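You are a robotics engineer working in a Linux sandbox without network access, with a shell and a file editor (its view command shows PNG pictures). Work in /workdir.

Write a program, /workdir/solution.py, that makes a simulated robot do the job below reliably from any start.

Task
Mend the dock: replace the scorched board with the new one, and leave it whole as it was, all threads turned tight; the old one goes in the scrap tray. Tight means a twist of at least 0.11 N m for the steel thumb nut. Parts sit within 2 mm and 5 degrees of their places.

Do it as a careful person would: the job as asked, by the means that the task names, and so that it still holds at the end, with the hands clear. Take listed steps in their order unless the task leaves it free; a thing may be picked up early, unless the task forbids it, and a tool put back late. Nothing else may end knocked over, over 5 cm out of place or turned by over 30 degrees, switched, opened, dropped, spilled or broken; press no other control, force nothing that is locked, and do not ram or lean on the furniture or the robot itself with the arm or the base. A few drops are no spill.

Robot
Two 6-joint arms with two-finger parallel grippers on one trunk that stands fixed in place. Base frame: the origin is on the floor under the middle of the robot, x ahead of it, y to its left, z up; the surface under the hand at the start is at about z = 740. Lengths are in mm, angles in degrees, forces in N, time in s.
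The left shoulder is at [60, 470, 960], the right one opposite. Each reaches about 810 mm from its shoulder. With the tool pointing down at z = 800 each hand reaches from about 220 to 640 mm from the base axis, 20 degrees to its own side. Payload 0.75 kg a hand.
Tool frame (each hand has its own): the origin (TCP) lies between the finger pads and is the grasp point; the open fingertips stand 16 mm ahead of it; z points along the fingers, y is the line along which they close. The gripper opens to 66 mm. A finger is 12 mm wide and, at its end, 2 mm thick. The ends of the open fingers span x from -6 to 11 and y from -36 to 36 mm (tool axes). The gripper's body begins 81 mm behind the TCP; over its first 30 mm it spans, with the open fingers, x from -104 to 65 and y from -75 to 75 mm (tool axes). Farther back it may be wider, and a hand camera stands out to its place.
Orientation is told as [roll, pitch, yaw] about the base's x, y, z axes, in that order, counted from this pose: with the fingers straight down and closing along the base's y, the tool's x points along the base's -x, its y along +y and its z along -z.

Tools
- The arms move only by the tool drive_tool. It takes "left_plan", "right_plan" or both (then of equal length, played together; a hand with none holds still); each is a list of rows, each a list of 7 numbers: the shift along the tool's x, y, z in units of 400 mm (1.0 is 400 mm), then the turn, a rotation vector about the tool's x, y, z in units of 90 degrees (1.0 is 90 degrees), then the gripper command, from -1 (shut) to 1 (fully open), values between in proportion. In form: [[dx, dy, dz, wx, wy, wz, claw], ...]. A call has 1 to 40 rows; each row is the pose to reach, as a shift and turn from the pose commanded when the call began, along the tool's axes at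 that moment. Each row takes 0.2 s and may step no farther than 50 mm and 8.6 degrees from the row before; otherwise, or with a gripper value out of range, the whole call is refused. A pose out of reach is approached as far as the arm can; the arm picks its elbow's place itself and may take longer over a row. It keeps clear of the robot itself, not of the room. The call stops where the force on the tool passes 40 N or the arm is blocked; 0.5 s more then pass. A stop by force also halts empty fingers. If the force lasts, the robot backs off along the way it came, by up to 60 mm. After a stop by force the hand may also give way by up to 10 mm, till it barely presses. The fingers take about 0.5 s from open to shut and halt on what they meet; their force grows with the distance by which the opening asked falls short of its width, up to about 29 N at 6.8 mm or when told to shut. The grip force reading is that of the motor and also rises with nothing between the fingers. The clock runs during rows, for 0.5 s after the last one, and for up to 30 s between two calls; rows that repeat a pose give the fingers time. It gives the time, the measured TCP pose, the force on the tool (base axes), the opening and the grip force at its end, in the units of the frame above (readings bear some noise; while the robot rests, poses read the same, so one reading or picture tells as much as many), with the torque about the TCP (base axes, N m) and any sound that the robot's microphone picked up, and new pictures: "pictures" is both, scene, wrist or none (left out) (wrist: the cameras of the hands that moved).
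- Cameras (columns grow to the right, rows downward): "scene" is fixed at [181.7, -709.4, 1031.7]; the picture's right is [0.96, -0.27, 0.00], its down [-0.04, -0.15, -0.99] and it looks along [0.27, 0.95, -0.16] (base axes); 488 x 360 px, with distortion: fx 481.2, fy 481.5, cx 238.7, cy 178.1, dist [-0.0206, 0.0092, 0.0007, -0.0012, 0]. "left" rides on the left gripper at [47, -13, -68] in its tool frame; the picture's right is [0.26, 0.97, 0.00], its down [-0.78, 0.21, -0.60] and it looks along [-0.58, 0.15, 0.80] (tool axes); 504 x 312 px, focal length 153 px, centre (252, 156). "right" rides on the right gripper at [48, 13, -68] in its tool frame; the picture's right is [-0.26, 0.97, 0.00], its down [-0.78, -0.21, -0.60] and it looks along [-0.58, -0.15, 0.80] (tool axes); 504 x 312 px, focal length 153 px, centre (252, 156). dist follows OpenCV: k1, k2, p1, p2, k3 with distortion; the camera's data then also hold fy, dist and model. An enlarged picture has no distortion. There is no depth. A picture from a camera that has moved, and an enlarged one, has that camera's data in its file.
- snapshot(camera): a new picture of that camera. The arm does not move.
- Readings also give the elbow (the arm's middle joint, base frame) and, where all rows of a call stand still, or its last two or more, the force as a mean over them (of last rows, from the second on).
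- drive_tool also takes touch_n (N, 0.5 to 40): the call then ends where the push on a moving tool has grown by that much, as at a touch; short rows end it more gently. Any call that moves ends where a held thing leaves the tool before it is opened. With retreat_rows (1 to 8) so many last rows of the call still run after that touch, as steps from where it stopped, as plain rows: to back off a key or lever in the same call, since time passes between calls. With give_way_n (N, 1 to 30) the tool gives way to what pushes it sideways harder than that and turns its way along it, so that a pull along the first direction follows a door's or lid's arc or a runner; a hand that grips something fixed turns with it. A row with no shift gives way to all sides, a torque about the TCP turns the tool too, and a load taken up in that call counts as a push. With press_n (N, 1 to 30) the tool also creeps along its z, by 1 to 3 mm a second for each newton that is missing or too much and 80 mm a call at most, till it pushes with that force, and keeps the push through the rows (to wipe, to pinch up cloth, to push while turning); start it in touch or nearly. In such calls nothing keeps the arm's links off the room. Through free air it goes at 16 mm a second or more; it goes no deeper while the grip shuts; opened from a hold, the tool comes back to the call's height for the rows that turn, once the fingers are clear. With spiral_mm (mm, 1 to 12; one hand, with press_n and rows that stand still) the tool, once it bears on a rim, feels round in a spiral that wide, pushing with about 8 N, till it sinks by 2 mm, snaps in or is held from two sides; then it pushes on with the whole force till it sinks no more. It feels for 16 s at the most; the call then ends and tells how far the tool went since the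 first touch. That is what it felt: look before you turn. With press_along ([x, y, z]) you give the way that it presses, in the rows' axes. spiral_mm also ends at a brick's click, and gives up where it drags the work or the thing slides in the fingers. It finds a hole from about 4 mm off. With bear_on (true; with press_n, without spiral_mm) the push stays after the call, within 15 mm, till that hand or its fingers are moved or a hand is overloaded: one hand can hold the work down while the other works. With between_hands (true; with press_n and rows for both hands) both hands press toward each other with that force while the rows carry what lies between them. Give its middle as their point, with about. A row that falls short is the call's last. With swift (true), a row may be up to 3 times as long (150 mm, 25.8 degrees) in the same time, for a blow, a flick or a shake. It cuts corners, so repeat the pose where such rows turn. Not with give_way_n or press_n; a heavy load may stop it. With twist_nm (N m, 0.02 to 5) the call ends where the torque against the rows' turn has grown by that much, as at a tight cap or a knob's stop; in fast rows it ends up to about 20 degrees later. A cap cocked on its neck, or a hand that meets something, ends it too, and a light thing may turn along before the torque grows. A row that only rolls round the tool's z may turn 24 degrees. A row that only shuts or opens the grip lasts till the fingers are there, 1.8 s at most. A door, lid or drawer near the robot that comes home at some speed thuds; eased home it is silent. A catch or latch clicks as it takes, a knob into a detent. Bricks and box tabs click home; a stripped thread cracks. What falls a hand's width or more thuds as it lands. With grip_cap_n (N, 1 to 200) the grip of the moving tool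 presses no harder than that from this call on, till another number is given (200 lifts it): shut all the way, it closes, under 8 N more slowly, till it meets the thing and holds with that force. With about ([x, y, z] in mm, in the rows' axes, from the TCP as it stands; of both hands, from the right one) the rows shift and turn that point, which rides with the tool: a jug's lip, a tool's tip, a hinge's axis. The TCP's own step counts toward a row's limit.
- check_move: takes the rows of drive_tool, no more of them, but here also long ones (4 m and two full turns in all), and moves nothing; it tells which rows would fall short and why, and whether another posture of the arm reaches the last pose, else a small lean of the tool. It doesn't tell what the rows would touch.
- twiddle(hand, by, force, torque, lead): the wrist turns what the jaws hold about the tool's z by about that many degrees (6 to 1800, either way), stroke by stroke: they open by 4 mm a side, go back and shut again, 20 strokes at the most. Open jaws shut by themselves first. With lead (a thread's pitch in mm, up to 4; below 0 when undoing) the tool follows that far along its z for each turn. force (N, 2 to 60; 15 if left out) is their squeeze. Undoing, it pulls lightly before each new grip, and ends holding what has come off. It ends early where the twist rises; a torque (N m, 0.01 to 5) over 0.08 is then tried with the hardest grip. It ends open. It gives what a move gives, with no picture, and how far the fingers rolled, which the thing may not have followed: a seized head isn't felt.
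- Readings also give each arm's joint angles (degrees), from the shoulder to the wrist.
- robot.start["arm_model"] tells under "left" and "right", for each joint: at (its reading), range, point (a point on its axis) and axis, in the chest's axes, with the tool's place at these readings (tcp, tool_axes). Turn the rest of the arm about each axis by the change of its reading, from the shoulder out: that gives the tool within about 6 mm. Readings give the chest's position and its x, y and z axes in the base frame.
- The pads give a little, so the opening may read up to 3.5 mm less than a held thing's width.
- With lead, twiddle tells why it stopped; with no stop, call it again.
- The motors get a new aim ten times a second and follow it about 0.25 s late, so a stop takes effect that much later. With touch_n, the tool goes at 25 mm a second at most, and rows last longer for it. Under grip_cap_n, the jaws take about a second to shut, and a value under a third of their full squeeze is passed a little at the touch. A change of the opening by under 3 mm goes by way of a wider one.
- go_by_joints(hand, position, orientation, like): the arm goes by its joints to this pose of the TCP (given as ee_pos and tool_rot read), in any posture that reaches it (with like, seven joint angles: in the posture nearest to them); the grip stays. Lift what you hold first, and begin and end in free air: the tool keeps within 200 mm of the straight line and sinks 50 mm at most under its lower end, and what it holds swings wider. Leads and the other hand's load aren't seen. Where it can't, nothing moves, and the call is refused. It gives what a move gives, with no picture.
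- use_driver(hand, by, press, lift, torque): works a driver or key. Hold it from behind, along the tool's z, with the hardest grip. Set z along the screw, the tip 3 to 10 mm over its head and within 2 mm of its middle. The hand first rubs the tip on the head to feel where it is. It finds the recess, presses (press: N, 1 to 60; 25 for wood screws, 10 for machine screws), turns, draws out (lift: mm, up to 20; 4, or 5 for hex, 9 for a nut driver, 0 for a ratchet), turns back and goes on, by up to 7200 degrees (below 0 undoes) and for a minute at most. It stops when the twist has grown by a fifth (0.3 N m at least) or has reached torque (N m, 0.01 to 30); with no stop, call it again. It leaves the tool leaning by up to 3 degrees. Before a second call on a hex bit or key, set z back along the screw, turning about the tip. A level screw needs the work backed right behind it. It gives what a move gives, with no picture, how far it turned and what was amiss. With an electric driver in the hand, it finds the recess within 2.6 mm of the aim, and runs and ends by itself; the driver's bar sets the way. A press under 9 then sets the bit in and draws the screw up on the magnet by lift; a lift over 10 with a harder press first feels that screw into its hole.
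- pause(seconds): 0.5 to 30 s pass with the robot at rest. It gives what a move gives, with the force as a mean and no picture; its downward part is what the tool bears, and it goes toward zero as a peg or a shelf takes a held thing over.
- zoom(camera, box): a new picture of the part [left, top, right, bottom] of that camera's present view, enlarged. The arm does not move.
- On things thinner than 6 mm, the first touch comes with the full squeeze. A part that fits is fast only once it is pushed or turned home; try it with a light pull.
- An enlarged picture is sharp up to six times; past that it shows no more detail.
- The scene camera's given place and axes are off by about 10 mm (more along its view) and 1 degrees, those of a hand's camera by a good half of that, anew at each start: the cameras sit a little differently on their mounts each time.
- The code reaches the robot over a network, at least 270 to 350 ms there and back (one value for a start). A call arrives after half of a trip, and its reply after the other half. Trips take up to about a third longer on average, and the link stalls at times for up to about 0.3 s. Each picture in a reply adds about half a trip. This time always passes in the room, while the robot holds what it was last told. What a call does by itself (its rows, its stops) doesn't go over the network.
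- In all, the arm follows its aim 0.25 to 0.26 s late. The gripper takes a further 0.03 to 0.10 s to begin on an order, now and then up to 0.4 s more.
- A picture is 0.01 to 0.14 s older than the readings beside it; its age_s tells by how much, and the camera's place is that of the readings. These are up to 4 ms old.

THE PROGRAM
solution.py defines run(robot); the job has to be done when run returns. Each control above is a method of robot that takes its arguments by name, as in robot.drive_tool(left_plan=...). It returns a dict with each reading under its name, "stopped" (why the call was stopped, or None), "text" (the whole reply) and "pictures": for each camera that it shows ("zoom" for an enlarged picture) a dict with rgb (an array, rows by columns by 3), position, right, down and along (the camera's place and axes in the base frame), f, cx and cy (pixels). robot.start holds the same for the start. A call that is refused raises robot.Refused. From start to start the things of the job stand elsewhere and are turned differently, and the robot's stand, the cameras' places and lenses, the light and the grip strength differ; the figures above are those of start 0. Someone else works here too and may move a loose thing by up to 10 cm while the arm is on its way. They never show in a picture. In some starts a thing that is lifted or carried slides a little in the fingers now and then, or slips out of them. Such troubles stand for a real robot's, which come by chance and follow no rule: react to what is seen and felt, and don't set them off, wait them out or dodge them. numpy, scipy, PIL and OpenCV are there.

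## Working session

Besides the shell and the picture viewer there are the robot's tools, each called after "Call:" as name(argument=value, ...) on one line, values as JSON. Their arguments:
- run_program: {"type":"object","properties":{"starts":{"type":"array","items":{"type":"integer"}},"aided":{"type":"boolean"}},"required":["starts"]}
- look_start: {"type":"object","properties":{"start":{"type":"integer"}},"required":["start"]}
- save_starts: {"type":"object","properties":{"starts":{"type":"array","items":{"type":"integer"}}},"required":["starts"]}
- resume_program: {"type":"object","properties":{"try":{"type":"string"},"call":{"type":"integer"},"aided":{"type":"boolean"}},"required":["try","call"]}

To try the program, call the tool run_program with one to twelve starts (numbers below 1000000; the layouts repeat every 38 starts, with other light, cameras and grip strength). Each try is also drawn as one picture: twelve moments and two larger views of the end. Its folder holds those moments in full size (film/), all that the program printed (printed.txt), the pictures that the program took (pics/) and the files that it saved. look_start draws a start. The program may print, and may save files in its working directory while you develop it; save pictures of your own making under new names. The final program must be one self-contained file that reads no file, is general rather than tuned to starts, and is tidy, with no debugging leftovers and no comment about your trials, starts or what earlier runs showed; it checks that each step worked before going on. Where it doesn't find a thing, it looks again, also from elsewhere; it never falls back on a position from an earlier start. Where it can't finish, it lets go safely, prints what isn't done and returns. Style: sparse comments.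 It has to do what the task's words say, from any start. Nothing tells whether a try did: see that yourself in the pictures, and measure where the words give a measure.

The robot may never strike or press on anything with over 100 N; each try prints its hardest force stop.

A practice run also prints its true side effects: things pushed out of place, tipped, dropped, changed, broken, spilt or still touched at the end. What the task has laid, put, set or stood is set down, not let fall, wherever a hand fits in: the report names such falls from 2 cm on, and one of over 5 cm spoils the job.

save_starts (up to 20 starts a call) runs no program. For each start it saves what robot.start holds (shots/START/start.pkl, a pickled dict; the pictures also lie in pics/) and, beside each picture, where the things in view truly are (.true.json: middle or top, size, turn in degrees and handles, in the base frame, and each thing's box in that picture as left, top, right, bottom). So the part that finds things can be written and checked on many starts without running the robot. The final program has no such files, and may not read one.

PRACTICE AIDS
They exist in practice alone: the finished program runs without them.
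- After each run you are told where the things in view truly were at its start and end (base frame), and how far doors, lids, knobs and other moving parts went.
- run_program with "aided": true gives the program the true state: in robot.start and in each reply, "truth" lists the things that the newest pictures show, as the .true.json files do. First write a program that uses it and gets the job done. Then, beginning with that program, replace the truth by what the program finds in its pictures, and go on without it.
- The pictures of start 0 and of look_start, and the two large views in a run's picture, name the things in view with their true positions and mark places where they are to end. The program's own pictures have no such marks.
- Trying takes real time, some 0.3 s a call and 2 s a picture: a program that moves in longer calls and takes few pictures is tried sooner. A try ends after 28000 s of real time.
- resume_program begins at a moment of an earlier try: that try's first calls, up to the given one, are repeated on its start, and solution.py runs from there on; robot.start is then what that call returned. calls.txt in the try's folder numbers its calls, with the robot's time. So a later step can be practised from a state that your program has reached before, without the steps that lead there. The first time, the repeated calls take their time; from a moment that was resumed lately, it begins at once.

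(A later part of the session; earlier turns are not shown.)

```bash
cd /workdir; cat dev/scene.py
```

```text
from arm import *  #DEV
# ---------------------------------------------------------------- where things are

TABLE_TOP, CARRY = 740.0, 808.0
ROUGH, FINE = np.array([12, 12, 6, 1.5, 1.5, 5]), np.array([4, 4, 2, 0.4, 0.4, 1.5])
CELL = 4.0
CELLS = np.stack(np.meshgrid(np.arange(150, 750, CELL), np.arange(-400, 460, CELL), TABLE_TOP, indexing="ij"), -1)[:, :, 0]


class Moved(Failure):
    """A part has been found away from its known place."""


class Hopeless(Failure):
    """Trying again would not help."""


class Part:
    """size is length, width and height; outline the height at which its colour shows."""

    def __init__(self, name, shape, colour, size, outline, seat=None, hold=None):
        self.name, self.shape, self.colour, self.size, self.outline = name, shape, colour, size, outline
        self.seat, self.hold, self.fitted, self.T = seat, hold, seat is not None, None
        self.round = size[0] == size[1]

    def area(self, T, margin=0.0, z=None):
        x, y = ((s / 2 + margin) * np.linspace(-1, 1, 7) for s in self.size[:2])
        return apply(T, [(a, b, self.outline if z is None else z) for a in x for b in y])

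    def covers(self, T, points, margin=0.0):
        return (np.abs(apply(inv(T), points)[..., :2]) < np.divide(self.size[:2], 2) + margin).all(-1)


class Scene:
    """What the cameras of the hands have found out; one arm at a time is over the table."""

    def __init__(self, robot):
        self.arms, self.arm = [Arm(robot, "right"), Arm(robot, "left")], None
        self.base = Part("dock base", BASE, None, (130, 56, STUD_TOP), 0, np.eye(4))
        self.cover = Part("cover", COVER, TEAL, (130, 56, 33), 22, np.eye(4), COVER_HOLD)
        self.old = Part("scorched board", OLD_BOARD, GREEN, (82, 42, 15), 1.6, pose(BOARD_SEAT * Z), BOARD_HOLD)
        self.new = Part("new board", NEW_BOARD, GREEN, (82, 42, 15), 1.6, pose(BOARD_SEAT * Z), BOARD_HOLD)
        self.tray = Part("scrap tray", TRAY, RED, (125, 85, 20), 15)
        self.nuts = [Part("thumb nut", NUT, None, (15, 15, NUT_HEIGHT), 5, pose((x, 0, COVER_TOP)), NUT_HOLD) for x in STUDS]
        self.parts = [self.base, self.cover, self.old, self.new, self.tray, *self.nuts]
        self.new.fitted = False
        self.free = np.zeros(CELLS.shape[:2], bool)

    @property
    def face(self):
        return self.cover if self.cover.fitted else self.base

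    def put_dock(self, T):
        for part in self.parts:
            if part.fitted:
                part.T = T @ part.seat

    def resting(self, but=None):
        return [p for p in self.parts if p.T is not None and p is not but and p is not self.arm.load]

    def around(self, part, T=None):
        T = part.T if T is None else T
        return [(p.shape, p.T) for p in self.resting(part)
                if norm((p.T - T)[:3, 3]) < 130 and not (p.fitted and p.colour == GREEN and self.cover.fitted)]

    def park(self, arm):
        if arm.adrift:
            arm.anchor()
        arm.lag[:] = 0
        arm.move(pose((280, arm.side * 400, 980), DOWN), 70, 66)

    def use(self, arm):
        if self.arm not in (None, arm):
            self.rise()
            self.park(self.arm)
        self.arm = arm

    def aloft(self, T):
        """This pose of the hand, raised till the fingers and what they hold clear everything."""
        low = apply(T, TIP * Z)[2] - 8
        if self.arm.load:
            low = self.arm.load.area(T @ self.arm.held, z=0)[:, 2].min()
        return shifted(T, max(0.0, CARRY - low) * Z)

    def rise(self):
        arm = self.arm
        top = self.aloft(arm.goal)
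        climb = (top - arm.goal)[2, 3]
        if climb > 4:
            arm.follow([(shifted(arm.goal, min(climb / 2, 20) * Z), 4), (top, 8)])
        if arm.adrift:
            arm.anchor()

    def travel(self, T, opening=None):
        self.rise()
        self.arm.lag[:] = 0
        self.arm.move(self.aloft(T), 20 if self.arm.load else 40, opening)

    def recall(self, part):
        """Take up the correction that the arm last had at this part."""
        known = self.arm.corrections
        self.arm.adopt(*known[part if part in known and not part.fitted else self.base])

    def look(self, part, doubt, least=0.62):
        """Find a part near its known place, and take the hand's height and slant from it."""
        arm = self.arm
        if part.round or part is self.tray:
            doubt = doubt * (1, 1, 0.3, 0.03, 0.03, 0.01 if part.round else 1)
        shape = FITTED_COVER if part is self.cover and part.fitted else part.shape
        found = arm.see(shape, part.T, doubt, self.around(part))
        if found.merit < least or tilt_of(inv(part.T) @ found.T) > 2 + 2 * doubt[3]:
            return False
        rest = flat(*found.T[:2, 3], part.T[2, 3], yaw_of(found.T @ inv(part.T))) @ pose(R=part.T)
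        hand = rest @ inv(found.T) @ arm.T
        back = (arm.T - hand)[:3, 3] * (1, 1, 0)
        arm.correct(shifted(hand, back))
        part.T = shifted(rest, back)
        if part is self.face:
            self.put_dock(part.T)
        arm.corrections[self.base if part is self.face else part] = arm.offset, arm.skew
        return True

    def sight(self, part, *doubts):
        """Look at a part; where it has gone from its place, find it and give up the present step."""
        if any(self.look(part, doubt) for doubt in doubts):
            return
        if part is self.base:
            raise Failure(f"the {part.name} could not be made out")
        self.find(part)
        raise Moved(f"the {part.name} was not where it had been")

    def visit(self, part, near, opening=None):
        """Look at a part from beside this pose of the hand."""
        self.rise()
        self.recall(part)
        near = self.aloft(near)
        near[2, 3] = max(near[2, 3], part.T[2, 3] + part.outline + 0.6 * part.size[0])
        self.travel(self.arm.vantage(part.area(part.T, 10), near, opening), opening)
        self.sight(part, ROUGH, 2 * ROUGH)

    def identify(self, part, starts, doubt, view):
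        """The best fit of a part from any of these poses; yellow tape tells the new board from the old."""
        best = Fit(None)
        for T in starts:
            found = self.arm.see(part.shape, T, doubt, (), view, np.multiply(doubt, (4, 4, 4, 1.7, 1.7, 2)))
            tape = sample(view.colour[YELLOW], view.project(apply(found.T, ring(-4, 4, -6, 6, 15)))[None]).mean() > 0.5
            if found.merit > best.merit and (part.colour != GREEN or tape == (part is self.new)):
                best = found
        return best

    def spot(self, part, view, fallen=False):
        """Pick a part out of a wide view; a fallen one may lie aslant on something else."""
        z, least = (TABLE_TOP + DOCK_HEIGHT, 0.8) if part.fitted else (TABLE_TOP, 0.8 if part.hold else 0.7)
        best = Fit(None)
        for middle, length, width, yaw in view.patches(part.colour, z + part.outline):
            near = min(norm(middle - arm.shoulder[:2]) for arm in self.arms) < (690 if part.fitted else 800)
            near = near if part.T is None else norm(middle - part.T[:2, 3]) < 180
            if not (near and 0.7 < length / part.size[0] < 1.5 and 0.6 < width / part.size[1] < 1.9):
                continue
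            close = self.arm.shoot(part.area(flat(*middle, z, yaw), 22), 4)
            starts = flat(*middle, z, yaw + np.array((0, 180) if part.hold else (0,)))
            found = self.identify(part, starts, (10, 10, 10, 3, 3, 10), close)
            if fallen and found.merit < 0.88:
                nearer = unit(close.cam[:3, 3] - starts[0, :3, 3])
                starts = [shifted(T, k * nearer) @ pose(R=rot(tilt)) for T in starts for k in (14, 36)
                          for tilt in (0 * X, 20 * X, -20 * X, 16 * Y, -16 * Y)]
                found = max(found, self.identify(part, starts, (10, 10, 12, 11, 9, 10), close), key=lambda f: f.merit)
            if found.merit > best.merit and (fallen or tilt_of(found.T) < 10):
                best = found
        if best.merit < least:
            return False
        aslant, raised = fallen and tilt_of(best.T) > 3.5, fallen and best.T[2, 3] > z + 5
        part.T = best.T if aslant else flat(*best.T[:2, 3], best.T[2, 3] if raised else z, yaw_of(best.T))
        if part.fitted:
            self.put_dock(part.T)
        return True

    def spot_nut(self, nut):
        """Look for a nut round its known place: on the table, in the tray or on the cover."""
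        arm, cover = self.arm, self.cover
        view = arm.shoot(circle(*nut.T[:2, 3], 110, TABLE_TOP))
        twin = next(other for other in self.nuts if other is not nut)
        for z in (TABLE_TOP, cover.T[2, 3] + COVER_TOP):
            for _, top in view.rings(nut.T[:2, 3], z + NUT_HEIGHT, NUT_RADII):
                if norm((top - twin.T[:3, 3])[:2]) < 14 or cover.covers(cover.T, top) != (z > TABLE_TOP):
                    continue
                T = flat(*top[:2], z + TRAY_FLOOR * self.tray.covers(self.tray.T, top))
                found = arm.see(NUT, T, (5, 5, 5, 0.1, 0.1, 0.01), self.around(nut, T))
                if found.merit > 0.72:
                    on_dock = self.base.covers(self.base.T, top, (36, 14))
                    nut.T = flat(*found.T[:2, 3], (found.T if on_dock else T)[2, 3])
                    return True
        return False

    def overviews(self, arm, more=False):
        self.use(arm)
        places = [(430, 130, 0, 14), (290, 130, 0, 0)]
        if more:
            places += [(380, 280, -80, 0), (380, 120, -80, 10), (240, 250, 0, 0), (480, 250, 0, 22)]
        for x, y, yaw, lean in places:
            self.travel(flat(x, arm.side * y, 1020, arm.side * yaw) @ pose(R=rot(-lean * Y) @ DOWN), 66)
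            yield arm.shoot()

    def over(self, T, height):
        """A pose of the hand above this place, leaning as far as its reach demands."""
        lean = np.clip((norm((T[:3, 3] - self.arm.shoulder)[:2]) - 520) / 5, 0, 28)
        return flat(*T[:3, 3], self.arm.bearing(T)) @ pose(height * Z, rot(-lean * Y) @ DOWN)

    def vantages_near(self, T):
        yield self.rise()
        for shift in (0 * X, 60 * Y, -60 * Y, 60 * X, -60 * X):
            side = shifted(T, shift)
            yield self.travel(self.arm.vantage(circle(*side[:2, 3], 70, TABLE_TOP), self.over(side, 140)))

    def find(self, part):
        """Look for a part round its last known place, and then from high above."""
        if part.T is not None:
            for _ in self.vantages_near(part.T):
                if self.spot_nut(part) if part.round else self.spot(part, self.arm.shoot(), part.hold is not None):
                    part.fitted = self.is_seated(part)
                    return self.put_dock(self.base.T)
        if self.arm.load:
            raise Failure(f"the {part.name} is not in sight")
        for arm in () if part.round else sorted(self.arms, key=lambda a: a is not self.arm):
            if any(self.spot(part, view) for view in self.overviews(arm, more=True)):
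                return
        raise Hopeless(f"the {part.name} is nowhere to be seen")

    def is_seated(self, part):
        if part.seat is None:
            return False
        off = inv(self.base.T @ part.seat) @ part.T
        return bool(norm(off[:2, 3]) < 7 and (part.round or off[2, 3] < 3.5 and norm(rotvec(off)) < 3.5))

    def register(self, arm):
        """Correct an arm's readings at the dock, so that both arms agree on its place."""
        cover, known = self.cover, self.base.T if any(a.corrections for a in self.arms) else None
        self.travel(arm.vantage(cover.area(cover.T, 25), self.over(cover.T, 200), 66), 66)
        self.spot(cover, arm.shoot())
        self.sight(cover, np.array([12, 12, 25, 6, 6, 6]), np.array([35, 35, 25, 6, 6, 6]))
        self.travel(arm.vantage(cover.area(cover.T, 10), self.over(cover.T, 105)))
        self.sight(cover, ROUGH, 2 * ROUGH)
        if known is not None:
            arm.correct(known @ inv(cover.T) @ arm.T)
            arm.corrections[self.base] = arm.offset, arm.skew
            self.put_dock(known)
        print("    registered skew", rotvec(arm.skew), "offset", arm.offset)  #DEV

    def table_in(self, view, seed):
        """The cells that this view shows as bare table, of one piece with the seed."""
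        pixels = view.project(CELLS)
        column, row = np.rint(np.clip(pixels, 0, view.size - 1)).astype(int).transpose(2, 0, 1)
        area = view.plain_areas()[row, column] * view.inside(pixels)
        for _ in range(2):
            votes = np.bincount(area[seed], minlength=2)[1:]
            table = (area == votes.argmax() + 1) & (votes.max() > 30)
            area = cv2.connectedComponents(cv2.morphologyEx(table.astype(np.uint8), cv2.MORPH_OPEN, np.ones((5, 5))))[1]
        return table

    def survey(self):
        for arm in self.arms[::-1]:
            self.park(arm)
        for arm in self.arms:
            self.use(arm)
            for y in (240, 120, 0):
                self.travel(pose((340, arm.side * y, 860), DOWN))
                if arm.calibrate():
                    break
            if self.cover.T is None:
                self.find(self.cover)
                self.use(arm)
            self.register(arm)
            for view in self.overviews(arm):
                self.free |= self.table_in(view, self.free | self.base.covers(self.base.T, CELLS, 60))
                for part in (self.tray, self.new):
                    if part.T is None or part.T[1, 3] * arm.side > 0:
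                        self.spot(part, view)
        for part in (self.tray, self.new):
            if part.T is None:
                self.find(part)
            self.use(min(self.arms, key=lambda arm: norm(part.T[:3, 3] - arm.shoulder)))
            with suppress(Moved):
                self.visit(part, self.over(part.T, 120))

    def spots(self, part):
        """Poses for a part on bare table, and how little each is to be liked."""
        free = self.free.copy()
        for other in self.resting(part):
            free &= ~other.covers(other.T, CELLS, (38, 16) if other is self.base else 5)
        room = cv2.distanceTransform(np.pad(free, 1).astype(np.uint8), cv2.DIST_L2, 5)[1:-1, 1:-1] * CELL
        cells = CELLS[::4, ::4][room[::4, ::4] > 25]
        poses = flat(*cells.T[:, :, None], np.arange(0, 1 if part.round else 360, 30)).reshape(-1, 4, 4)
        spine = np.linspace(-0.5, 0.5, 3) * (part.size[0] - part.size[1])
        probes = poses[:, None, :2, 3] + spine[:, None] * poses[:, None, :2, 0]
        index = np.clip(np.rint((probes - CELLS[0, 0, :2]) / CELL).astype(int), 0, np.subtract(room.shape, 1))
        margin = room[index[..., 0], index[..., 1]].min(1) - max(0.7 * part.size[1], 20)
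        away = (poses - self.base.T)[:, :2, 3]
        cost = 2 * ramp(margin, 40, 10) + norm(away) / 400 + 3 * ramp(away[:, 0], 0, 80)
        return poses[margin > 10], cost[margin > 10]
```

```bash
cd /workdir; cat dev/arm.py; cat dev/models.py
```

```text
from models import *  #DEV
# ---------------------------------------------------------------- one arm and its camera

LOG = []  #DEV
LINK, WRIST, REACH, TRUNK_FRONT = 302.9, 200.0, 586.0, 182.0
BULK = np.array([(x, y, -90) for x in (-25, 25) for y in (-76, 76)] + [(60, 0, -100)], float)


class Failure(Exception):
    """A step did not work."""


class Chain:
    """The six joints of an arm, in the frame of its readings."""

    def __init__(self, start, name):
        model, used = start["arm_model"][name], [0, 1, 3, 4, 5, 6]
        self.home = np.array(model["at"])[used]
        self.points = np.array(model["point"])[used] + start["chest position"]
        self.axes = unit(np.array(model["axis"])[used])
        self.tool = pose(np.add(model["tcp"], start["chest position"]),
                         Rotation.from_matrix(np.transpose(model["tool_axes"])).as_matrix())

    def links(self, q):
        T = [np.eye(4)]
        for R, point in zip(rot(self.axes * (q - self.home)[:, None]), self.points):
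            T.append(T[-1] @ pose(point - R @ point, R))
        return T

    def forward(self, q):
        return self.links(q)[-1] @ self.tool

    def jacobian(self, q, point):
        links = self.links(q)
        axes = np.array([L[:3, :3] @ a for L, a in zip(links, self.axes)])
        levers = point - np.array([apply(L, p) for L, p in zip(links, self.points)])
        return np.vstack([np.radians(np.cross(axes, levers)).T, axes.T])

    def solve(self, T, q):
        for _ in range(60):
            here = self.forward(q)
            miss = np.r_[T[:3, 3] - here[:3, 3], rotvec(T @ inv(here))]
            if np.abs(miss).max() < 1e-3 and q[2] > 15 and q[4] > 5:
                return np.r_[q[:5], np.clip(wrap(q[5]), -173, 173)]
            step = np.linalg.lstsq(self.jacobian(q, here[:3, 3]), miss, rcond=None)[0]
            q = q + step / max(1.0, np.abs(step).max() / 20)
        raise Failure("a pose is out of reach")


class Arm:
    """Poses are the readings, corrected by what the hand's camera has seen of level things."""

    def __init__(self, robot, name):
        self.robot, self.name, self.reply = robot, name, robot.start
        self.side = 1 if name == "left" else -1
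        self.chain = Chain(robot.start, name)
        self.shoulder = self.chain.points[1]
        self.reading, self.offset, self.skew, self.corrections = self.read(), np.zeros(3), np.eye(3), {}
        self.goal, self.opening = self.reading, 66.0
        self.command, self.wanted, self.way, self.lag = self.joints, self.joints, np.zeros(6), np.zeros(6)
        self.adrift = True
        picture = robot.start["pictures"][name]
        self.mount = self.given_mount = inv(self.reading) @ camera_pose(picture)
        self.lens, self.tint = View(picture, self.mount), None
        self.load, self.held = None, None

    def get(self, key):
        return np.array(self.reply[f"{self.name}_{key}"], float)

    def read(self):
        R = Rotation.from_euler("xyz", self.get("tool_rot"), degrees=True).as_matrix()
        return pose(self.get("ee_pos"), R @ DOWN)

    @property
    def joints(self):
        return self.chain.solve(self.reading, np.delete(self.get("joint angles"), 2))

    @property
    def T(self):
        return self.as_true(self.reading)

    @property
    def gap(self):
        return float(self.get("finger_gap"))

    def as_true(self, T):
        return pose(T[:3, 3] + self.offset, self.skew @ T[:3, :3])

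    def as_read(self, T):
        return pose(T[:3, 3] - self.offset, self.skew.T @ T[:3, :3])

    def adopt(self, offset, skew):
        goal = self.as_read(self.goal)
        self.offset, self.skew = offset, skew
        self.goal = self.as_true(goal)

    def correct(self, T):
        """Take T as the hand's true pose now."""
        self.adopt((T - self.reading)[:3, 3], T[:3, :3] @ self.reading[:3, :3].T)

    def bearing(self, T):
        away = T[..., :3, 3] - self.offset - self.shoulder
        return np.degrees(np.arctan2(away[..., 1], away[..., 0]))

    def strain(self, T, slack=0.0):
        """How awkward these poses are for the arm; infinite where it cannot take them."""
        closing, along = T[..., :3, 1] @ self.skew, T[..., :3, 2] @ self.skew
        wrist = T[..., :3, 3] - self.offset - WRIST * along - self.shoulder
        reach, across = norm(wrist), unit(np.cross(Z, wrist))
        bend = np.sqrt(np.maximum(LINK ** 2 - reach ** 2 / 4, 0))[..., None]
        hinge = np.cross(unit(wrist / 2 + bend * np.cross(across, unit(wrist))), along)
        roll = np.degrees(np.arccos(np.clip((unit(hinge) * closing).sum(-1), -1, 1)))
        room = (self.skew[:, 0] @ T[..., :3, :3] @ BULK.T).min(-1) + T[..., 0, 3] - self.offset[0] - TRUNK_FRONT
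        able = (reach < REACH + slack) & (reach > 200) & (room > -slack)
        able &= ((hinge * across).sum(-1) > 0.3) & (roll < 165 + slack)
        return np.where(able, ramp(reach, 520, REACH) ** 2 + ramp(room, 40, 0) / 2 + reach / 1000 + roll / 400, np.inf)

    def call(self, control, **arguments):
        try:
            self.reply = getattr(self.robot, control)(**arguments)
        except self.robot.Refused as refusal:
            self.start_afresh()
            raise Failure(f"a move of the {self.name} arm was refused ({refusal})")
        self.reading = self.read()
        log_call(self, control, arguments)  #DEV

    def start_afresh(self):
        self.goal, self.wanted, self.way, self.lag = self.T, self.joints, np.zeros(6), np.zeros(6)
        self.command, self.adrift = self.wanted + self.lead(self.wanted), True

    def anchor(self):
        """Make the commanded pose known, by an absolute move to where the hand is."""
        self.start_afresh()
        T = self.chain.forward(self.command)
        angles = Rotation.from_matrix(T[:3, :3] @ DOWN).as_euler("xyz", degrees=True)
        self.call("go_by_joints", hand=self.name, position=T[:3, 3].tolist(), orientation=angles.tolist(),
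                  like=np.insert(self.command, 2, 0).tolist())
        self.adrift = False

    def lead(self, q):
        """How far the joints' commands must run ahead to make up for weight and friction."""
        load = norm((apply(self.chain.forward(q), -WRIST * Z) - self.shoulder)[:2]) / 500
        return self.lag + (0, -1.09 * load, -0.5, 0, 0, 0) + self.way * (0.1, 0.84 * load, 0.28, 0.1, 0.12, 0.25)

    def play(self, legs, **options):
        """Go through legs (joints, opening or None, rows at least); True if the twist asked for ended them."""
        path = []
        for end, opening, least in legs:
            self.opening = self.opening if opening is None else opening
            change = end - self.wanted
            n = int(np.ceil(max(least, np.abs(change[[0, 3, 4, 5]]).sum() / 23, np.abs(change[:5]).max() / 5)))
            for k in range(1, n + 1):
                self.way = np.clip(self.way + change / n / (0.4, 0.25, 0.6, 1, 1, 1), -1, 1)
                q = self.wanted + change * k / n
                path.append((q + self.lead(q), self.opening))
            self.wanted = end
        for k in range(0, len(path), 40):
            part, origin = path[k:k + 40], inv(self.chain.forward(self.command))
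            steps = [(origin @ self.chain.forward(q), opening) for q, opening in part]
            rows = [[float(v) for v in (*d[:3, 3] / 400, *rotvec(d) / 90, np.clip(opening / 33 - 1, -1, 1))]
                    for d, opening in steps]
            self.command = part[-1][0]
            self.call("drive_tool", **{f"{self.name}_plan": rows}, swift=True, **options)
            if self.reply["stopped"] or "out of reach" in self.reply["text"]:
                self.start_afresh()
                if "twist_nm" in options and "torque" in str(self.reply["stopped"]):
                    return True
                raise Failure(f"the {self.name} arm fell short ({self.reply['stopped']})")
        return False

    def follow(self, legs, opening=None, **options):
        """Go through legs (pose, mm a row)."""
        q, here, plan = self.wanted, self.goal, []
        for T, step in legs:
            q = self.chain.solve(self.as_read(T), q)
            plan.append((q, opening, max(1.0, norm(T[:3, 3] - here[:3, 3]) / step)))
            here = T
        self.goal = here
        return self.play(plan, **options)

    def move(self, T, step=30.0, opening=None):
        self.follow([(T, step)], opening)

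    def grip(self, opening, **options):
        self.play([(self.wanted, opening, 2)], **options)

    def arc(self, T, point, angles, plumb):
        """Poses turned round a point of the hand by waist and wrist alone, about the plumb line or the hand's axis."""
        T, used = self.as_read(T), [0, 3, 5]
        middle, pivot = self.chain.solve(T, self.wanted), apply(T, point)
        J = self.chain.jacobian(middle, pivot)
        rates = np.linalg.lstsq(np.vstack([J[:3], self.skew @ J[3:]])[:, used], np.r_[0, 0, 0, Z], rcond=None)[0]
        for angle in angles:
            q = middle.copy()
            q[used] += angle * (rates if plumb else self.side * Z)
            q[[0, 4]] += np.linalg.solve(J[:2, [0, 4]], (pivot - apply(self.chain.forward(q), point))[:2])
            yield self.as_true(self.chain.forward(q))

    def error(self, points=TIP * Z):
        return apply(self.goal, points) - apply(self.T, points)

    def trim(self, sideways=0.5, height=0.5):
        """Make up for part of the present error with the waist, the shoulder and the wrist."""
        used = [0, 1, 4, 5]
        J = self.chain.jacobian(self.wanted, apply(self.reading, TIP * Z))[np.ix_([0, 1, 2, 5], used)]
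        miss = np.r_[self.error(), rotvec(self.goal @ inv(self.T))[2]] * (sideways, sideways, height, sideways)
        self.lag[used] = np.clip(self.lag[used] + np.linalg.solve(J, miss), -2.5, 2.5)

    def settle(self, within, points=TIP * Z, height=np.inf):
        """Nudge the hand till these points of it are that near to their goal, sideways and in height."""
        for _ in range(12):
            error = self.error()
            level = abs(error[2]) < height
            if level and norm(self.error(points)[..., :2]).max() < within:
                return
            self.trim(min(0.5, 0.8 / norm(error[:2])), 0.0 if level else 0.35)
            self.way[1] = -0.1 if level else -0.7 * np.sign(error[2])
            self.play([(self.wanted, None, 1)])
        if norm(self.error(points)[..., :2]).max() > within + 2 or abs(self.error()[2]) > height + 2:
            raise Failure(f"something holds the {self.name} hand off its place")

    def descend(self, poses):
        """Go slowly through these poses, making up for part of the error before each."""
        for T in poses:
            self.trim(0.35, 0.5)
            self.move(T, 3.0)

    def lower(self, T, heights):
        """Go down through these heights over T till something bears the hand; True if it does."""
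        free, force = -np.inf, np.inf
        for height in heights:
            free, force = max(free, min(self.error()[2], 1)), min(force, self.get("contact_force")[2])
            self.move(shifted(T, height * Z), 1.0)
            short = free - self.error()[2]
            if short > 3.5 or short > 1.2 and self.get("contact_force")[2] > max(5, force + 3):
                return True
        return False

    def lift(self, top, beyond=0.8):
        """Raise the hand till it truly is at this height."""
        for _ in range(5):
            if self.T[2, 3] < top:
                self.move(shifted(self.goal, (top - self.T[2, 3] + beyond) * Z), 1.2 + beyond)

    def ease(self, by):
        """Stop pushing: take this much of the error off the goal."""
        self.goal = shifted(self.goal, -by)
        self.wanted, self.way[1] = self.chain.solve(self.as_read(self.goal), self.wanted), 0.0
        self.play([(self.wanted, None, 1)])

    def bodies(self, T, opening=None):
        hand = [(fingers(opening or self.gap), T)]
        return hand + [(self.load.shape, T @ self.held)] if self.load else hand

    def vantage(self, points, near, opening=None):
        """The pose, level with the one given, from which the camera best sees these points."""
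        steps = np.arange(-200, 201, 20)
        shifts = np.array([(x, y, 0) for x in steps for y in steps], float)
        shifts = shifts[np.isfinite(self.strain(np.array([shifted(near, d) for d in shifts]), 8))]
        if not len(shifts):
            raise Failure(f"the {self.name} hand cannot get near enough to look")
        self.lens.cam = near @ self.mount
        pixels = self.lens.project(points - shifts[:, None]).reshape(-1, 2)
        shown = self.lens.inside(pixels, 4)
        shown[shown] = np.isinf(self.lens.cast(self.bodies(near, opening), pixels[shown])[0])
        return shifted(near, shifts[np.argmax(shown.reshape(len(shifts), -1).mean(1) - norm(shifts) / 400)])

    def shoot(self, points=None, margin=8.0):
        """A picture of these points, enlarged as far as they allow."""
        self.lens.cam = self.T @ self.mount
        size = self.lens.size.astype(float)
        low, high = np.zeros(2), size
        if points is not None:
            pixels = self.lens.project(points)
            low, high = np.clip(pixels.min(0) - margin, 0, size), np.clip(pixels.max(0) + margin, 0, size)
        half = size / 2 * np.clip(((high - low) / size).max(), 1 / 6, 1)
        middle = np.clip((low + high) / 2, half, size - half)
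        reply = self.robot.zoom(camera=self.name, box=[float(v) for v in (*(middle - half), *(middle + half))])
        picture = reply["pictures"]["zoom"]
        self.reading = camera_pose(picture) @ inv(self.given_mount)
        log_zoom(self, reply)  #DEV
        detail = 0 if points is None else picture["f"] / norm(np.mean(points, axis=0) - self.lens.cam[:3, 3])
        return View(picture, self.T @ self.mount, self.tint, 2 if detail > 4.5 and np.ptp(points, axis=0).max() < 30 else 1)

    def see(self, shape, T, doubt, others=(), view=None, spread=None, in_hand=False):
        """Fit a body that should lie near T."""
        if view is None:
            scale = self.lens.f / norm(apply(T, shape.middle) - (self.T @ self.mount)[:3, 3])
            view = self.shoot(apply(T, shape.points), 3 + 1.3 * scale * doubt[0])
        hand = self.bodies(self.T)
        if in_hand:
            T = hand.pop()[1]
        found = Fitter([view], [shape], T, [*hand, *others], doubt).best(spread)
        note(self, shape, T, doubt, [*hand[1:], *others], spread, found)  #DEV
        return found

    def calibrate(self):
        """Find how the camera sits on the hand, from the outline of the fingers at two openings."""
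        views, shapes = [], []
        for opening in (34, 62):
            self.grip(opening)
            views.append(self.shoot(apply(self.T, [(4, -38, 30), (4, 38, 30), (-5, 0, -15)]), 14))
            views[-1].cam = self.mount
            shapes.append(fingers(self.gap))
        best = Fit(np.eye(4))
        for start in np.vstack([np.zeros(3), 6 * np.eye(3), -6 * np.eye(3)]):
            found = Fitter(views, shapes, pose(start), (), (7, 7, 7, 0.5, 0.5, 0.5), self.mount[:3, 3]).best()
            best = max(best, found, key=lambda f: f.merit)
            if best.merit > 0.85:
                break
        print("    mount", best.score, best.support, best.T[:3, 3], rotvec(best.T))  #DEV
        if best.merit > 0.6:
            self.mount, self.tint = inv(best.T) @ self.mount, views[-1].tint
        return best.merit > 0.85
from vis import *  #DEV
# ---------------------------------------------------------------- the parts, measured in their own frames

TIP, PAD_X = 16.0, 3.8
STUDS, STUD_TOP, PIN_TOP = (50.0, -55.0), 36.3, 12.7
DOCK_HEIGHT, COVER_TOP, BOARD_SEAT, TRAY_FLOOR = 12.0, 27.0, 5.0, 4.0
NUT_HEIGHT, NUT_RADII, THREAD, PITCH = 10.5, (7.5, 2.7), 4.8, 0.8


def fingers(gap):
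    def section(z, side, extra=0.0):
        h = TIP - z
        r = ring(PAD_X - 4.97 - 0.3606 * h, PAD_X + 4.97 + 0.1185 * h,
                 gap / 2 - 0.1 + 0.1 * h, gap / 2 + 1.61 + 0.4503 * h + extra, z)
        r[2:, 0] += (0.074 * h, -0.074 * h)
        return r * (1, side, 1)

    solids = []
    for side in (-1, 1):
        knuckle = ring(-26, 27, gap / 2 + 4, gap / 2 + 42, -40) * (1, side, 1)
        solids += [(BLACK, section(-22, side), section(TIP, side), "outline"),
                   (HIDDEN, section(-40, side, 2), section(-22, side), "none"),
                   (HIDDEN, knuckle - 18 * Z, knuckle, "none")]
    return Shape(solids)


def cover_solids():
    solids = [(TEAL, ring(-64.9, 64.9, -27.95, 27.95, 0.8), ring(-64.9, 64.9, -27.8, 27.8, COVER_TOP), "rim")]
    for k in (-1, 1):
        solids += [box(BLACK, -2.5, 4.05 + k * 10.5, 70, 3, 27, 32.9), box(BLACK, -2.5 + k * 33.5, 4.05, 3, 24, 27, 32.9)]
    return solids + [box(YELLOW, 6 * k - 11.5, 4.05, 2.6, 7.5, 27, 28.3) for k in range(4)]


def stud_solids(x):
    return [cylinder(STEEL, x, 0, 2.5, 24, STUD_TOP - 1), cylinder(STEEL, x, 0, 2.5, STUD_TOP - 1, STUD_TOP, 1.52, "both")]


def base_solids():
    solids = [box(TABLE, 0, 0, 129.8, 55.8, -7, 0, 1.2, "rim"), box(GREY, 0, 0, 154, 82, -12, -7, 2.5, "none")]
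    for x in STUDS:
        solids += [cylinder(STEEL, x, 0, 2.95, 0, 24)] + stud_solids(x)
    for x in (-35, 35):
        solids += [cylinder(STEEL, x, 15, 1.9, 5, 10), cylinder(STEEL, x, 15, 1.9, 10, PIN_TOP, 0.8)]
    return solids


def board_solids(scorched):
    solids = [box(GREEN, 0, 0, 82, 42, 0, 1.6, 0.8), box(BLACK, 0, 0, 21.9, 13.8, 1.6, 14.8)]
    for x in (-35, 35):
        solids += [cylinder(YELLOW, x, 15, 3.67, 1.6, 1.62, edges="rim"), cylinder(STEEL, x, 15, 2.35, 1.6, 1.64, edges="rim")]
    for y in (0, -12):
        solids += [cylinder(BLUE, -24, y, 4.5, 1.6, 12.3, edges="none"), cylinder(STEEL, -24, y, 3.85, 12.3, 12.4, edges="rim")]
    if scorched:
        return solids + [box(BLACK, 0, 0, 12.6, 19.7, 1.6, 15.2), box(BLACK, 24, -1, 34, 26, 1.6, 1.61, 4, "none")]
    return solids + [box(YELLOW, 0, 0, 12.6, 19.7, 1.6, 15.2), box(BLACK, 25, -3, 9.9, 9.9, 1.6, 3.9)]


NUT = Shape([cylinder(STEEL, 0, 0, NUT_RADII[0], 0, NUT_HEIGHT, edges="rim"),
             cylinder(STEEL, 0, 0, NUT_RADII[1], NUT_HEIGHT, NUT_HEIGHT + 0.02, edges="rim")])
STUD = Shape(stud_solids(0))
COVER = Shape(cover_solids() + [cylinder(BLACK, x, 0, 3.16, 27, 27.02, edges="rim") for x in STUDS])
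FITTED_COVER = Shape(cover_solids() + [cylinder(HIDDEN, x, 0, 9, 27, 44, edges="none") for x in STUDS])
BASE = Shape(base_solids())
NEW_BOARD, OLD_BOARD = Shape(board_solids(False)), Shape(board_solids(True))
TRAY = Shape([(RED, ring(-59.5, 59.5, -39.5, 39.5, 1, 4), ring(-62.5, 62.5, -42.6, 42.6, 18, 4), "outline")])

# The fingertips' height on a part, the pads' offset, the opening round it and on it, the height over
# its seat at which it meets its pins or studs, and its holes for them.
Hold = namedtuple("Hold", "height offset opening gap entry holes")
BOARD_HOLD = Hold(4.5, PAD_X, 32, 18.9, PIN_TOP - BOARD_SEAT, [(-35, 15, 0), (35, 15, 0)])
COVER_HOLD = Hold(14.0, PAD_X, 66, 54.9, STUD_TOP - 24, [(x, 0, 24) for x in STUDS])
NUT_HOLD = Hold(3.5, 2.0, 26, 13.5, STUD_TOP - COVER_TOP - THREAD, [(0, 0, 0)])
```

```bash
cd /workdir; cat dev/geo.py dev/shape.py dev/vis.py
```

```text
from collections import namedtuple
from contextlib import suppress

import cv2
import numpy as np
from scipy.ndimage import gaussian_filter1d
from scipy.signal import fftconvolve
from scipy.spatial.transform import Rotation

# ---------------------------------------------------------------- poses (4 x 4, mm and degrees)

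X, Y, Z = np.eye(3)
DOWN = np.diag([-1.0, 1.0, -1.0])


def rot(vector):
    return Rotation.from_rotvec(np.asarray(vector, float), degrees=True).as_matrix()


def rotvec(R):
    return Rotation.from_matrix(R[:3, :3]).as_rotvec(degrees=True)


def pose(p=(0, 0, 0), R=None):
    T = np.eye(4)
    T[:3, 3] = p
    if R is not None:
        T[:3, :3] = R[:3, :3]
    return T


def inv(T):
    return pose(-T[:3, :3].T @ T[:3, 3], T[:3, :3].T)


def apply(T, points):
    return np.asarray(points, float) @ T[:3, :3].T + T[:3, 3]


def shifted(T, d):
    return pose(T[:3, 3] + d, T)


def turned(T, vector, about):
    R = rot(vector)
    return pose(about - R @ about, R) @ T


def yaw_of(T):
    return np.degrees(np.arctan2(T[..., 1, 0] - T[..., 0, 1], T[..., 0, 0] + T[..., 1, 1]))


def tilt_of(T):
    return np.degrees(np.arccos(np.clip(T[2, 2], -1, 1)))


def flat(x, y, z, yaw=0.0):
    x, y, z, yaw = np.broadcast_arrays(x, y, z, np.radians(yaw))
    c, s, nil = np.cos(yaw), np.sin(yaw), 0 * yaw
    rows = [c, -s, nil, x, s, c, nil, y, nil, nil, nil + 1, z, nil, nil, nil, nil + 1]
    return np.stack(rows, axis=-1).reshape(*yaw.shape, 4, 4)


def norm(v):
    return np.linalg.norm(v, axis=-1)


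def unit(v):
    return v / np.maximum(norm(v), 1e-9)[..., None]


def wrap(angle, period=360.0):
    return (angle + period / 2) % period - period / 2


def ramp(v, low, high):
    return np.clip((v - low) / (high - low), 0, 1)

from geo import *  #DEV
# ---------------------------------------------------------------- shapes made of convex solids

TEAL, GREEN, YELLOW, RED, BLUE, BLACK, STEEL, GREY, TABLE, HIDDEN = range(10)
HUES = {TEAL: (184, 22), GREEN: (135, 26), YELLOW: (45, 18), RED: (0, 16), BLUE: (225, 24)}


def ring(x0, x1, y0, y1, z, cut=0.0):
    if not cut:
        return np.array([(x0, y0, z), (x1, y0, z), (x1, y1, z), (x0, y1, z)], float)
    return np.array([(x0 + cut, y0, z), (x1 - cut, y0, z), (x1, y0 + cut, z), (x1, y1 - cut, z),
                     (x1 - cut, y1, z), (x0 + cut, y1, z), (x0, y1 - cut, z), (x0, y0 + cut, z)], float)


def circle(x, y, r, z, n=20):
    a = np.arange(n) * 2 * np.pi / n
    r = r * (1 + (np.pi / n) ** 2 / 3)
    return np.c_[x + r * np.cos(a), y + r * np.sin(a), np.full(n, float(z))]


def box(colour, x, y, length, width, z0, z1, cut=0.0, edges="outline"):
    span = (x - length / 2, x + length / 2, y - width / 2, y + width / 2)
    return colour, ring(*span, z0, cut), ring(*span, z1, cut), edges


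def cylinder(colour, x, y, r, z0, z1, r_top=None, edges="outline", n=20):
    return colour, circle(x, y, r, z0, n), circle(x, y, r_top or r, z1, n), edges


class Shape:
    """Solids (colour, lower ring, upper ring, edges); edges is outline, rim, both, all or none."""

    def __init__(self, solids):
        planes, self.first, ends, faces, owner, kind = [], [], [], [], [], []
        for k, (_, low, high, edges) in enumerate(solids):
            n, f = len(low), len(planes)
            middle = (low.mean(0) + high.mean(0)) / 2
            after = np.roll(np.arange(n), -1)
            normals = np.vstack([np.cross(low, low[after]).sum(0), np.cross(high, high[after]).sum(0),
                                 np.cross(high[after] - low, high - low[after])])
            points = np.vstack([low.mean(0), high.mean(0), (low + high + low[after] + high[after]) / 4])
            normals = unit(normals) * np.sign(((points - middle) * normals).sum(1))[:, None]
            planes += list(np.c_[normals, (normals * points).sum(1)])
            self.first.append(f)
            outline = edges in ("outline", "both", "all")
            for i, j in enumerate(after):
                ends += [(low[i], low[j]), (high[i], high[j]), (low[j], high[j])]
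                faces += [(f, f + 2 + i), (f + 1, f + 2 + i), (f + 2 + i, f + 2 + j)]
                kind += [(outline, edges == "all"), (outline, edges in ("rim", "both", "all")), (outline, edges == "all")]
                owner += [k] * 3
        self.planes, self.ends, self.faces = np.array(planes), np.array(ends), np.array(faces)
        self.owner, self.kind = np.array(owner), np.array(kind)
        self.colours = np.array([s[0] for s in solids])
        self.tops = np.array([s[2].mean(0) for s in solids])
        self.hulls = [np.vstack(s[1:3]) for s in solids]
        self.points = self.ends[self.kind.any(1)].reshape(-1, 3) if self.kind.any() else self.hulls[0]
        self.middle = (self.points.min(0) + self.points.max(0)) / 2

    def cast(self, eye, rays):
        """Distance and number of the first solid that each ray meets."""
        slope = (rays @ self.planes[:, :3].T).astype(np.float32)
        slope[slope == 0] = 1e-9
        t = (self.planes[:, 3] - self.planes[:, :3] @ eye).astype(np.float32) / slope
        enter = np.maximum.reduceat(np.where(slope < 0, t, 0), self.first, axis=1)
        leave = np.minimum.reduceat(np.where(slope > 0, t, np.inf), self.first, axis=1)
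        enter[enter >= leave] = np.inf
        return enter.min(1), enter.argmin(1)

    def contour(self, eye, spacing):
        """Edge number and place along it for points on the edges that show from eye."""
        front = (self.planes[:, :3] @ eye > self.planes[:, 3])[self.faces]
        shown = np.flatnonzero(self.kind[:, 0] & (front[:, 0] != front[:, 1]) | self.kind[:, 1] & front[:, 0])
        size = norm(unit(self.ends[shown, 0] - eye) - unit(self.ends[shown, 1] - eye)) + 1e-9
        total = np.cumsum(size)
        at = np.arange(spacing / 2, total[-1] if len(total) else 0, spacing)
        k = np.searchsorted(total, at)
        return shown[k], 1 - (total[k] - at) / size[k]

    def at(self, edge, t):
        return self.ends[edge, 0] + (self.ends[edge, 1] - self.ends[edge, 0]) * t[:, None]

from shape import *  #DEV
# ---------------------------------------------------------------- pictures and fitting shapes to them


def camera_pose(picture):
    axes = np.c_[picture["right"], picture["down"], picture["along"]]
    return pose(picture["position"], Rotation.from_matrix(axes).as_matrix())


def white_of(rgb):
    pixels = cv2.blur(rgb, (5, 5))[::4, ::4].reshape(-1, 3).astype(float)
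    top, low = pixels.max(1), pixels.min(1)
    plain = (top - low < 0.3 * top) & (top < 250)
    if plain.sum() < 50:
        return np.full(3, 170.0)
    return np.median(pixels[plain & (top >= np.percentile(top[plain], 75))], axis=0)


class View:
    """A picture; cam is the camera's pose in the frame that the bodies are given in."""

    def __init__(self, picture, cam, tint=None, shrink=1):
        self.cam, self.f, self.gain = cam, picture["f"] / shrink, shrink
        self.centre = np.array([picture["cx"], picture["cy"]]) / shrink - 0.5
        self.size = np.array(picture["rgb"].shape[1::-1]) // shrink
        white = white_of(picture["rgb"])
        self.tint = white / white.mean() if tint is None else tint
        self.rgb = cv2.resize((picture["rgb"] / self.tint).astype(np.float32), None, fx=1 / shrink, fy=1 / shrink,
                              interpolation=cv2.INTER_AREA)
        self.level = max(white.mean(), 60.0)
        smooth = cv2.GaussianBlur(self.rgb, (0, 0), 0.7)
        hue, saturation, value = cv2.split(cv2.cvtColor(smooth, cv2.COLOR_RGB2HSV))
        vivid = ramp(saturation * value / (value + 12), 0.09, 0.3)
        self.colour = [(vivid * ramp(np.abs(wrap(hue - h)), 1.4 * w, 0.7 * w)).astype(np.float32)
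                       for h, w in HUES.values()]
        self.light = np.log(smooth.mean(2) + 8)
        self.warmth = np.log((smooth[..., 0] + 25) / (smooth[..., 2] + 25))

    def project(self, points):
        c = (np.asarray(points, float) - self.cam[:3, 3]) @ self.cam[:3, :3]
        return self.centre + self.f * c[..., :2] / np.maximum(c[..., 2:], 1.0)

    def rays(self, pixels):
        d = (np.asarray(pixels, float) - self.centre) / self.f
        return unit(np.concatenate([d, np.ones_like(d[..., :1])], axis=-1)) @ self.cam[:3, :3].T

    def on_plane(self, pixels, z):
        rays = self.rays(pixels)
        return self.cam[:3, 3] + rays * (z - self.cam[2, 3]) / np.minimum(rays[..., 2:], -0.05)

    def inside(self, pixels, margin=0):
        return ((pixels >= margin) & (pixels <= self.size - 1 - margin)).all(-1)

    def cast(self, bodies, pixels):
        """Distance, colour, body and solid that the models show at these pixels."""
        rays = self.rays(pixels)
        depth, colour = np.full(len(rays), np.inf), np.full(len(rays), TABLE)
        body, solid = np.full(len(rays), -1), np.full(len(rays), -1)
        for b, (shape, T) in enumerate(bodies):
            d, k = shape.cast(apply(inv(T), self.cam[:3, 3]), rays @ T[:3, :3])
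            near = d < depth
            depth[near], colour[near], body[near], solid[near] = d[near], shape.colours[k[near]], b, k[near]
        return depth, colour, body, solid

    def patches(self, colour, z):
        """Middle, length, width and direction of each patch of a colour, taken to lie at this height."""
        mask = cv2.morphologyEx((self.colour[colour] > 0.4).astype(np.uint8), cv2.MORPH_CLOSE, np.ones((5, 5)))
        for outline in cv2.findContours(mask, cv2.RETR_EXTERNAL, cv2.CHAIN_APPROX_NONE)[0]:
            if cv2.contourArea(outline) > 40:
                middle, size, yaw = cv2.minAreaRect(self.on_plane(outline[:, 0], z)[:, :2].astype(np.float32))
                yield np.array(middle), max(size), min(size), yaw + 90 * (size[1] > size[0])

    def rings(self, middle, z, radii):
        """Strength and place of the clearest few sets of circles with these radii, near middle and at this height."""
        steps = 0.7 * np.arange(-190, 191)
        grid = np.stack(np.meshgrid(middle[0] + steps, middle[1] + steps, z), axis=-1)[:, :, 0]
        down, across = np.gradient(cv2.GaussianBlur(sample(self.light, self.project(grid)), (0, 0), 0.8))
        slope, spoke = (across + 1j * down) ** 2, steps[176:-176] + 1j * steps[176:-176, None]
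        slope /= np.abs(slope) + 1e-4
        weight = sum(np.exp(-(np.abs(spoke) - r) ** 2 / 0.5) / np.sqrt(r) for r in radii)
        score = fftconvolve(slope, weight / weight.sum() * np.exp(-2j * np.angle(spoke)), "same").real
        peaks = (score == cv2.dilate(score, np.ones((21, 21)))) & (score > 0.25)
        return sorted(zip(score[peaks], grid[peaks]), key=lambda peak: -peak[0])[:4]

    def plain_areas(self):
        """A number for each connected area that is light and has neither colour nor edges; 0 elsewhere."""
        light = cv2.GaussianBlur(self.light, (0, 0), 1.0)
        plain = (np.hypot(*np.gradient(light)) < 0.025) & (np.max(self.colour, axis=0) < 0.4)
        plain &= light > np.log(0.3 * self.level + 8)
        return cv2.connectedComponents(cv2.erode(plain.astype(np.uint8), np.ones((3, 3))), connectivity=4)[1]


def sample(image, pixels):
    pixels = pixels.astype(np.float32)
    return cv2.remap(image, pixels[..., 0], pixels[..., 1], cv2.INTER_LINEAR, borderMode=cv2.BORDER_REPLICATE)


class Edges:
    """The visible edge points of a body in a view, with the colours to expect on their two sides."""

    def __init__(self, view, shape, T, others, spacing=4.0):
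        self.view = view
        eye = apply(inv(T), view.cam[:3, 3])
        edge, t = shape.contour(eye, spacing / view.f)
        pixel = view.project(apply(T, shape.at(edge, t)))
        keep = view.inside(pixel, 4)
        edge, t, pixel = edge[keep], t[keep], pixel[keep]
        points = shape.at(edge, t)
        along = unit(view.project(apply(T, shape.at(edge, t + 0.01))) - pixel)
        normal = np.c_[-along[:, 1], along[:, 0]]
        n = len(edge)
        offsets = np.array([-2.5, -0.7, 0.7, 2.5])[:, None, None] * normal
        found = view.cast([(shape, T)] + others, (pixel + offsets).reshape(-1, 2))
        depth, colour, body, solid = (a.reshape(4, n) for a in found)
        own = (body == 0) & (solid == shape.owner[edge])
        covered = ~own & (depth < norm(points - eye) - 1.5 - 3 * norm(points - eye) / view.f)
        same = (colour[1] == colour[2]) & ~(own[1] & own[2]) & (colour[1] != STEEL)
        keep = (own[1] | own[2]) & ~covered[1:3].any(0) & ~(covered & (body > 0)).any(0)
        keep &= ~same & (colour != HIDDEN).all(0)
        self.edge, self.t, self.points = edge[keep], t[keep], points[keep]
        self.pixel, self.normal = pixel[keep], normal[keep]
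        self.sides = np.where(colour[1] == colour[2], colour[::3], colour[1:3])[:, keep]
        top = view.project(apply(T, shape.tops[shape.owner[self.edge]]))
        self.inward = np.sign(((top - self.pixel) * self.normal).sum(1))

    def strength(self, reach):
        """How well each place across each edge point suits it, and the picture's gradient there."""
        view = self.view
        steps = np.arange(-reach - 2, reach + 3)
        line = self.pixel[:, None] + self.normal[:, None] * steps[None, :, None]
        along = (self.normal[:, ::-1] * (1.3, -1.3))[:, None]

        def read(image, rows=slice(None)):
            return sum(sample(image, line[rows] + k * along[rows]) for k in (-1, 0, 1)) / 3

        rgb = read(view.rgb)
        gradient = norm(gaussian_filter1d(rgb, 0.8, axis=1, order=1))[:, 2:-2]
        contrast = view.gain * gradient / (rgb.mean(2)[:, 2:-2] + 30)
        a, b = self.sides
        match = np.zeros_like(gradient)
        for c, image in enumerate(view.colour):
            rows = np.flatnonzero((a == c) != (b == c))
            if len(rows):
                m = read(image, rows)
                step = (m[:, :-4] - m[:, 4:]) * np.where(a[rows] == c, 1, -1)[:, None]
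                match[rows] = np.maximum(match[rows], ramp(step, 0.05, 0.6))
        light, warmth = read(view.light), read(view.warmth)
        step, hue_step = (view.gain * (v[:, 4:] - v[:, :-4]) for v in (light, warmth))
        plain = (a >= BLACK) & (b >= BLACK)
        either = plain & ((a == STEEL) | (b == STEEL))
        match[plain] = ramp(step * np.sign(b - a)[:, None], 0.03, 0.35)[plain]
        match[a == b] = ramp(step * self.inward[:, None] + 0.7 * np.abs(hue_step), 0.03, 0.25)[a == b]
        match = np.maximum(match, ramp(np.hypot(step, 0.7 * hue_step), 0.03, 0.25) * np.where(either, 1.0, 0.3)[:, None])
        return (match * contrast / (contrast + 0.04)).astype(np.float32), gradient

    def search(self, reach):
        """The offset of the best place across each edge point, and its quality."""
        score, g = self.strength(reach + 1)
        left, mid, right = g[:, :-2], g[:, 1:-1], g[:, 2:]
        steps = np.arange(-reach, reach + 1)
        score = score[:, 1:-1] * (mid >= left) * (mid > right)
        k = (score * (1 - 0.4 * (steps / reach) ** 2)).argmax(1)
        rows = np.arange(len(k))
        left, mid, right = left[rows, k], mid[rows, k], right[rows, k]
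        fine = np.clip(0.5 * (right - left) / np.maximum(2 * mid - left - right, 1e-6), -0.5, 0.5)
        return steps[k] + fine, score[rows, k]

    def across(self, T, pixels):
        return ((self.view.project(apply(T, self.points)) - pixels) * self.normal).sum(1)


class Fit:
    """A pose; score is the share of edge points found, support that share in the worst held direction."""

    def __init__(self, T, score=0.0, support=0.0):
        self.T, self.score, self.support = T, score, support
        self.matches = ()  #DEV

    @property
    def merit(self):
        return (2 * self.score + self.support) / 3


class Fitter:
    """Lays the edges of a body on those of some views; doubt is in mm and degrees along the body's axes."""

    def __init__(self, views, shapes, T, others, doubt, pivot=None):
        self.views, self.shapes, self.prior, self.others = views, shapes, T, list(others)
        self.doubt = np.asarray(doubt, float)
        self.pivot = shapes[0].middle if pivot is None else np.asarray(pivot, float)

    def moved(self, T, d):
        return T @ pose(d[:3]) @ turned(np.eye(4), d[3:], self.pivot)

    def edges(self, T, spacing):
        found = [Edges(view, shape, T, self.others, spacing) for view, shape in zip(self.views, self.shapes)]
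        return [e for e in found if len(e.pixel) >= 10]

    def slopes(self, T, edges):
        return np.stack([np.concatenate([e.across(self.moved(T, d * 0.01), e.pixel) for e in edges]) / 0.01
                         for d in np.eye(6)], axis=1)

    def guesses(self, T, doubt):
        """Distinct poses within the doubt that suit the pictures, best first."""
        edges = self.edges(T, 5.0)
        if not edges:
            return []
        J = (self.slopes(T, edges) * doubt).astype(np.float32)
        reach = int(np.clip(1.3 * np.percentile(norm(J), 80), 5, 110))
        strength = np.vstack([e.strength(reach)[0] for e in edges])
        rng = np.random.default_rng(0)
        swarm, step = rng.uniform(-1, 1, (30, 80, 6)), 0.3
        for width in np.geomspace(max(1.0, reach / 7), 1.0, 6):
            table = gaussian_filter1d(cv2.dilate(strength, np.ones((1, 2 * int(width) + 1))), width, axis=1)
            column = np.clip(np.rint(J @ swarm.reshape(-1, 6).T.astype(np.float32)).astype(int) + reach, 0, 2 * reach)
            total = np.take_along_axis(table, column, axis=1).mean(0).reshape(len(swarm), -1)
            total *= 1 - 0.02 * (swarm ** 2).sum(2)
            best = swarm[np.arange(len(swarm)), total.argmax(1)][np.argsort(-total.max(1))]
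            swarm = best[:, None] + step * rng.normal(size=(len(best), 40, 6)) * np.linspace(0, 1, 40)[:, None] ** 0.3
            step *= 0.65
        kept = []
        for d in best:
            if all(np.percentile(np.abs(J @ (d - other)), 85) > 4 for other in kept):
                kept.append(d)
        return [self.moved(T, d * doubt) for d in kept]

    def refine(self, T, reaches, spread):
        pull = 1.0 / np.asarray(spread, float) ** 2
        for reach in reaches:
            edges = self.edges(T, 5.0 if reach > 2 else 3.0)
            if not edges:
                return Fit(T)
            offsets, qualities = zip(*(e.search(reach) for e in edges))
            targets = [e.pixel + e.normal * offset[:, None] for e, offset in zip(edges, offsets)]
            quality, r, J = np.concatenate(qualities), -np.concatenate(offsets), self.slopes(T, edges)
            for width in (1.3, 0.9, 0.7, 0.6):
                weight = quality * np.clip(1 - (r / (width * reach)) ** 2, 0, 1) ** 2 / reach ** 2
                away = inv(self.prior) @ T
                away = np.r_[apply(away, self.pivot) - self.pivot, rotvec(away)]
                normal = J.T @ (J * weight[:, None]) + np.diag(pull)
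                T = self.moved(T, -np.linalg.solve(normal, J.T @ (weight * r) + pull * away))
                r = np.concatenate([e.across(T, target) for e, target in zip(edges, targets)])
        good = (np.abs(r) < 1.3) & (quality > 0.15)
        held, whole = J[good, :2].T @ J[good, :2], J[:, :2].T @ J[:, :2] + 1e-3 * np.eye(2)
        found = Fit(T, good.mean(), np.linalg.eigvals(np.linalg.solve(whole, held)).real.min())
        found.matches = list(zip(edges, targets, qualities))  #DEV
        return found

    def best(self, spread=None):
        best = Fit(self.prior)
        for T in (*self.guesses(self.prior, self.doubt)[:4], self.prior):
            for T in self.guesses(T, self.doubt / 3)[:1]:
                found = self.refine(T, (6, 4, 3, 2), self.doubt if spread is None else spread)
                best = max(best, found, key=lambda f: f.merit)
            if best.merit > 0.88:
                break
        return best
```

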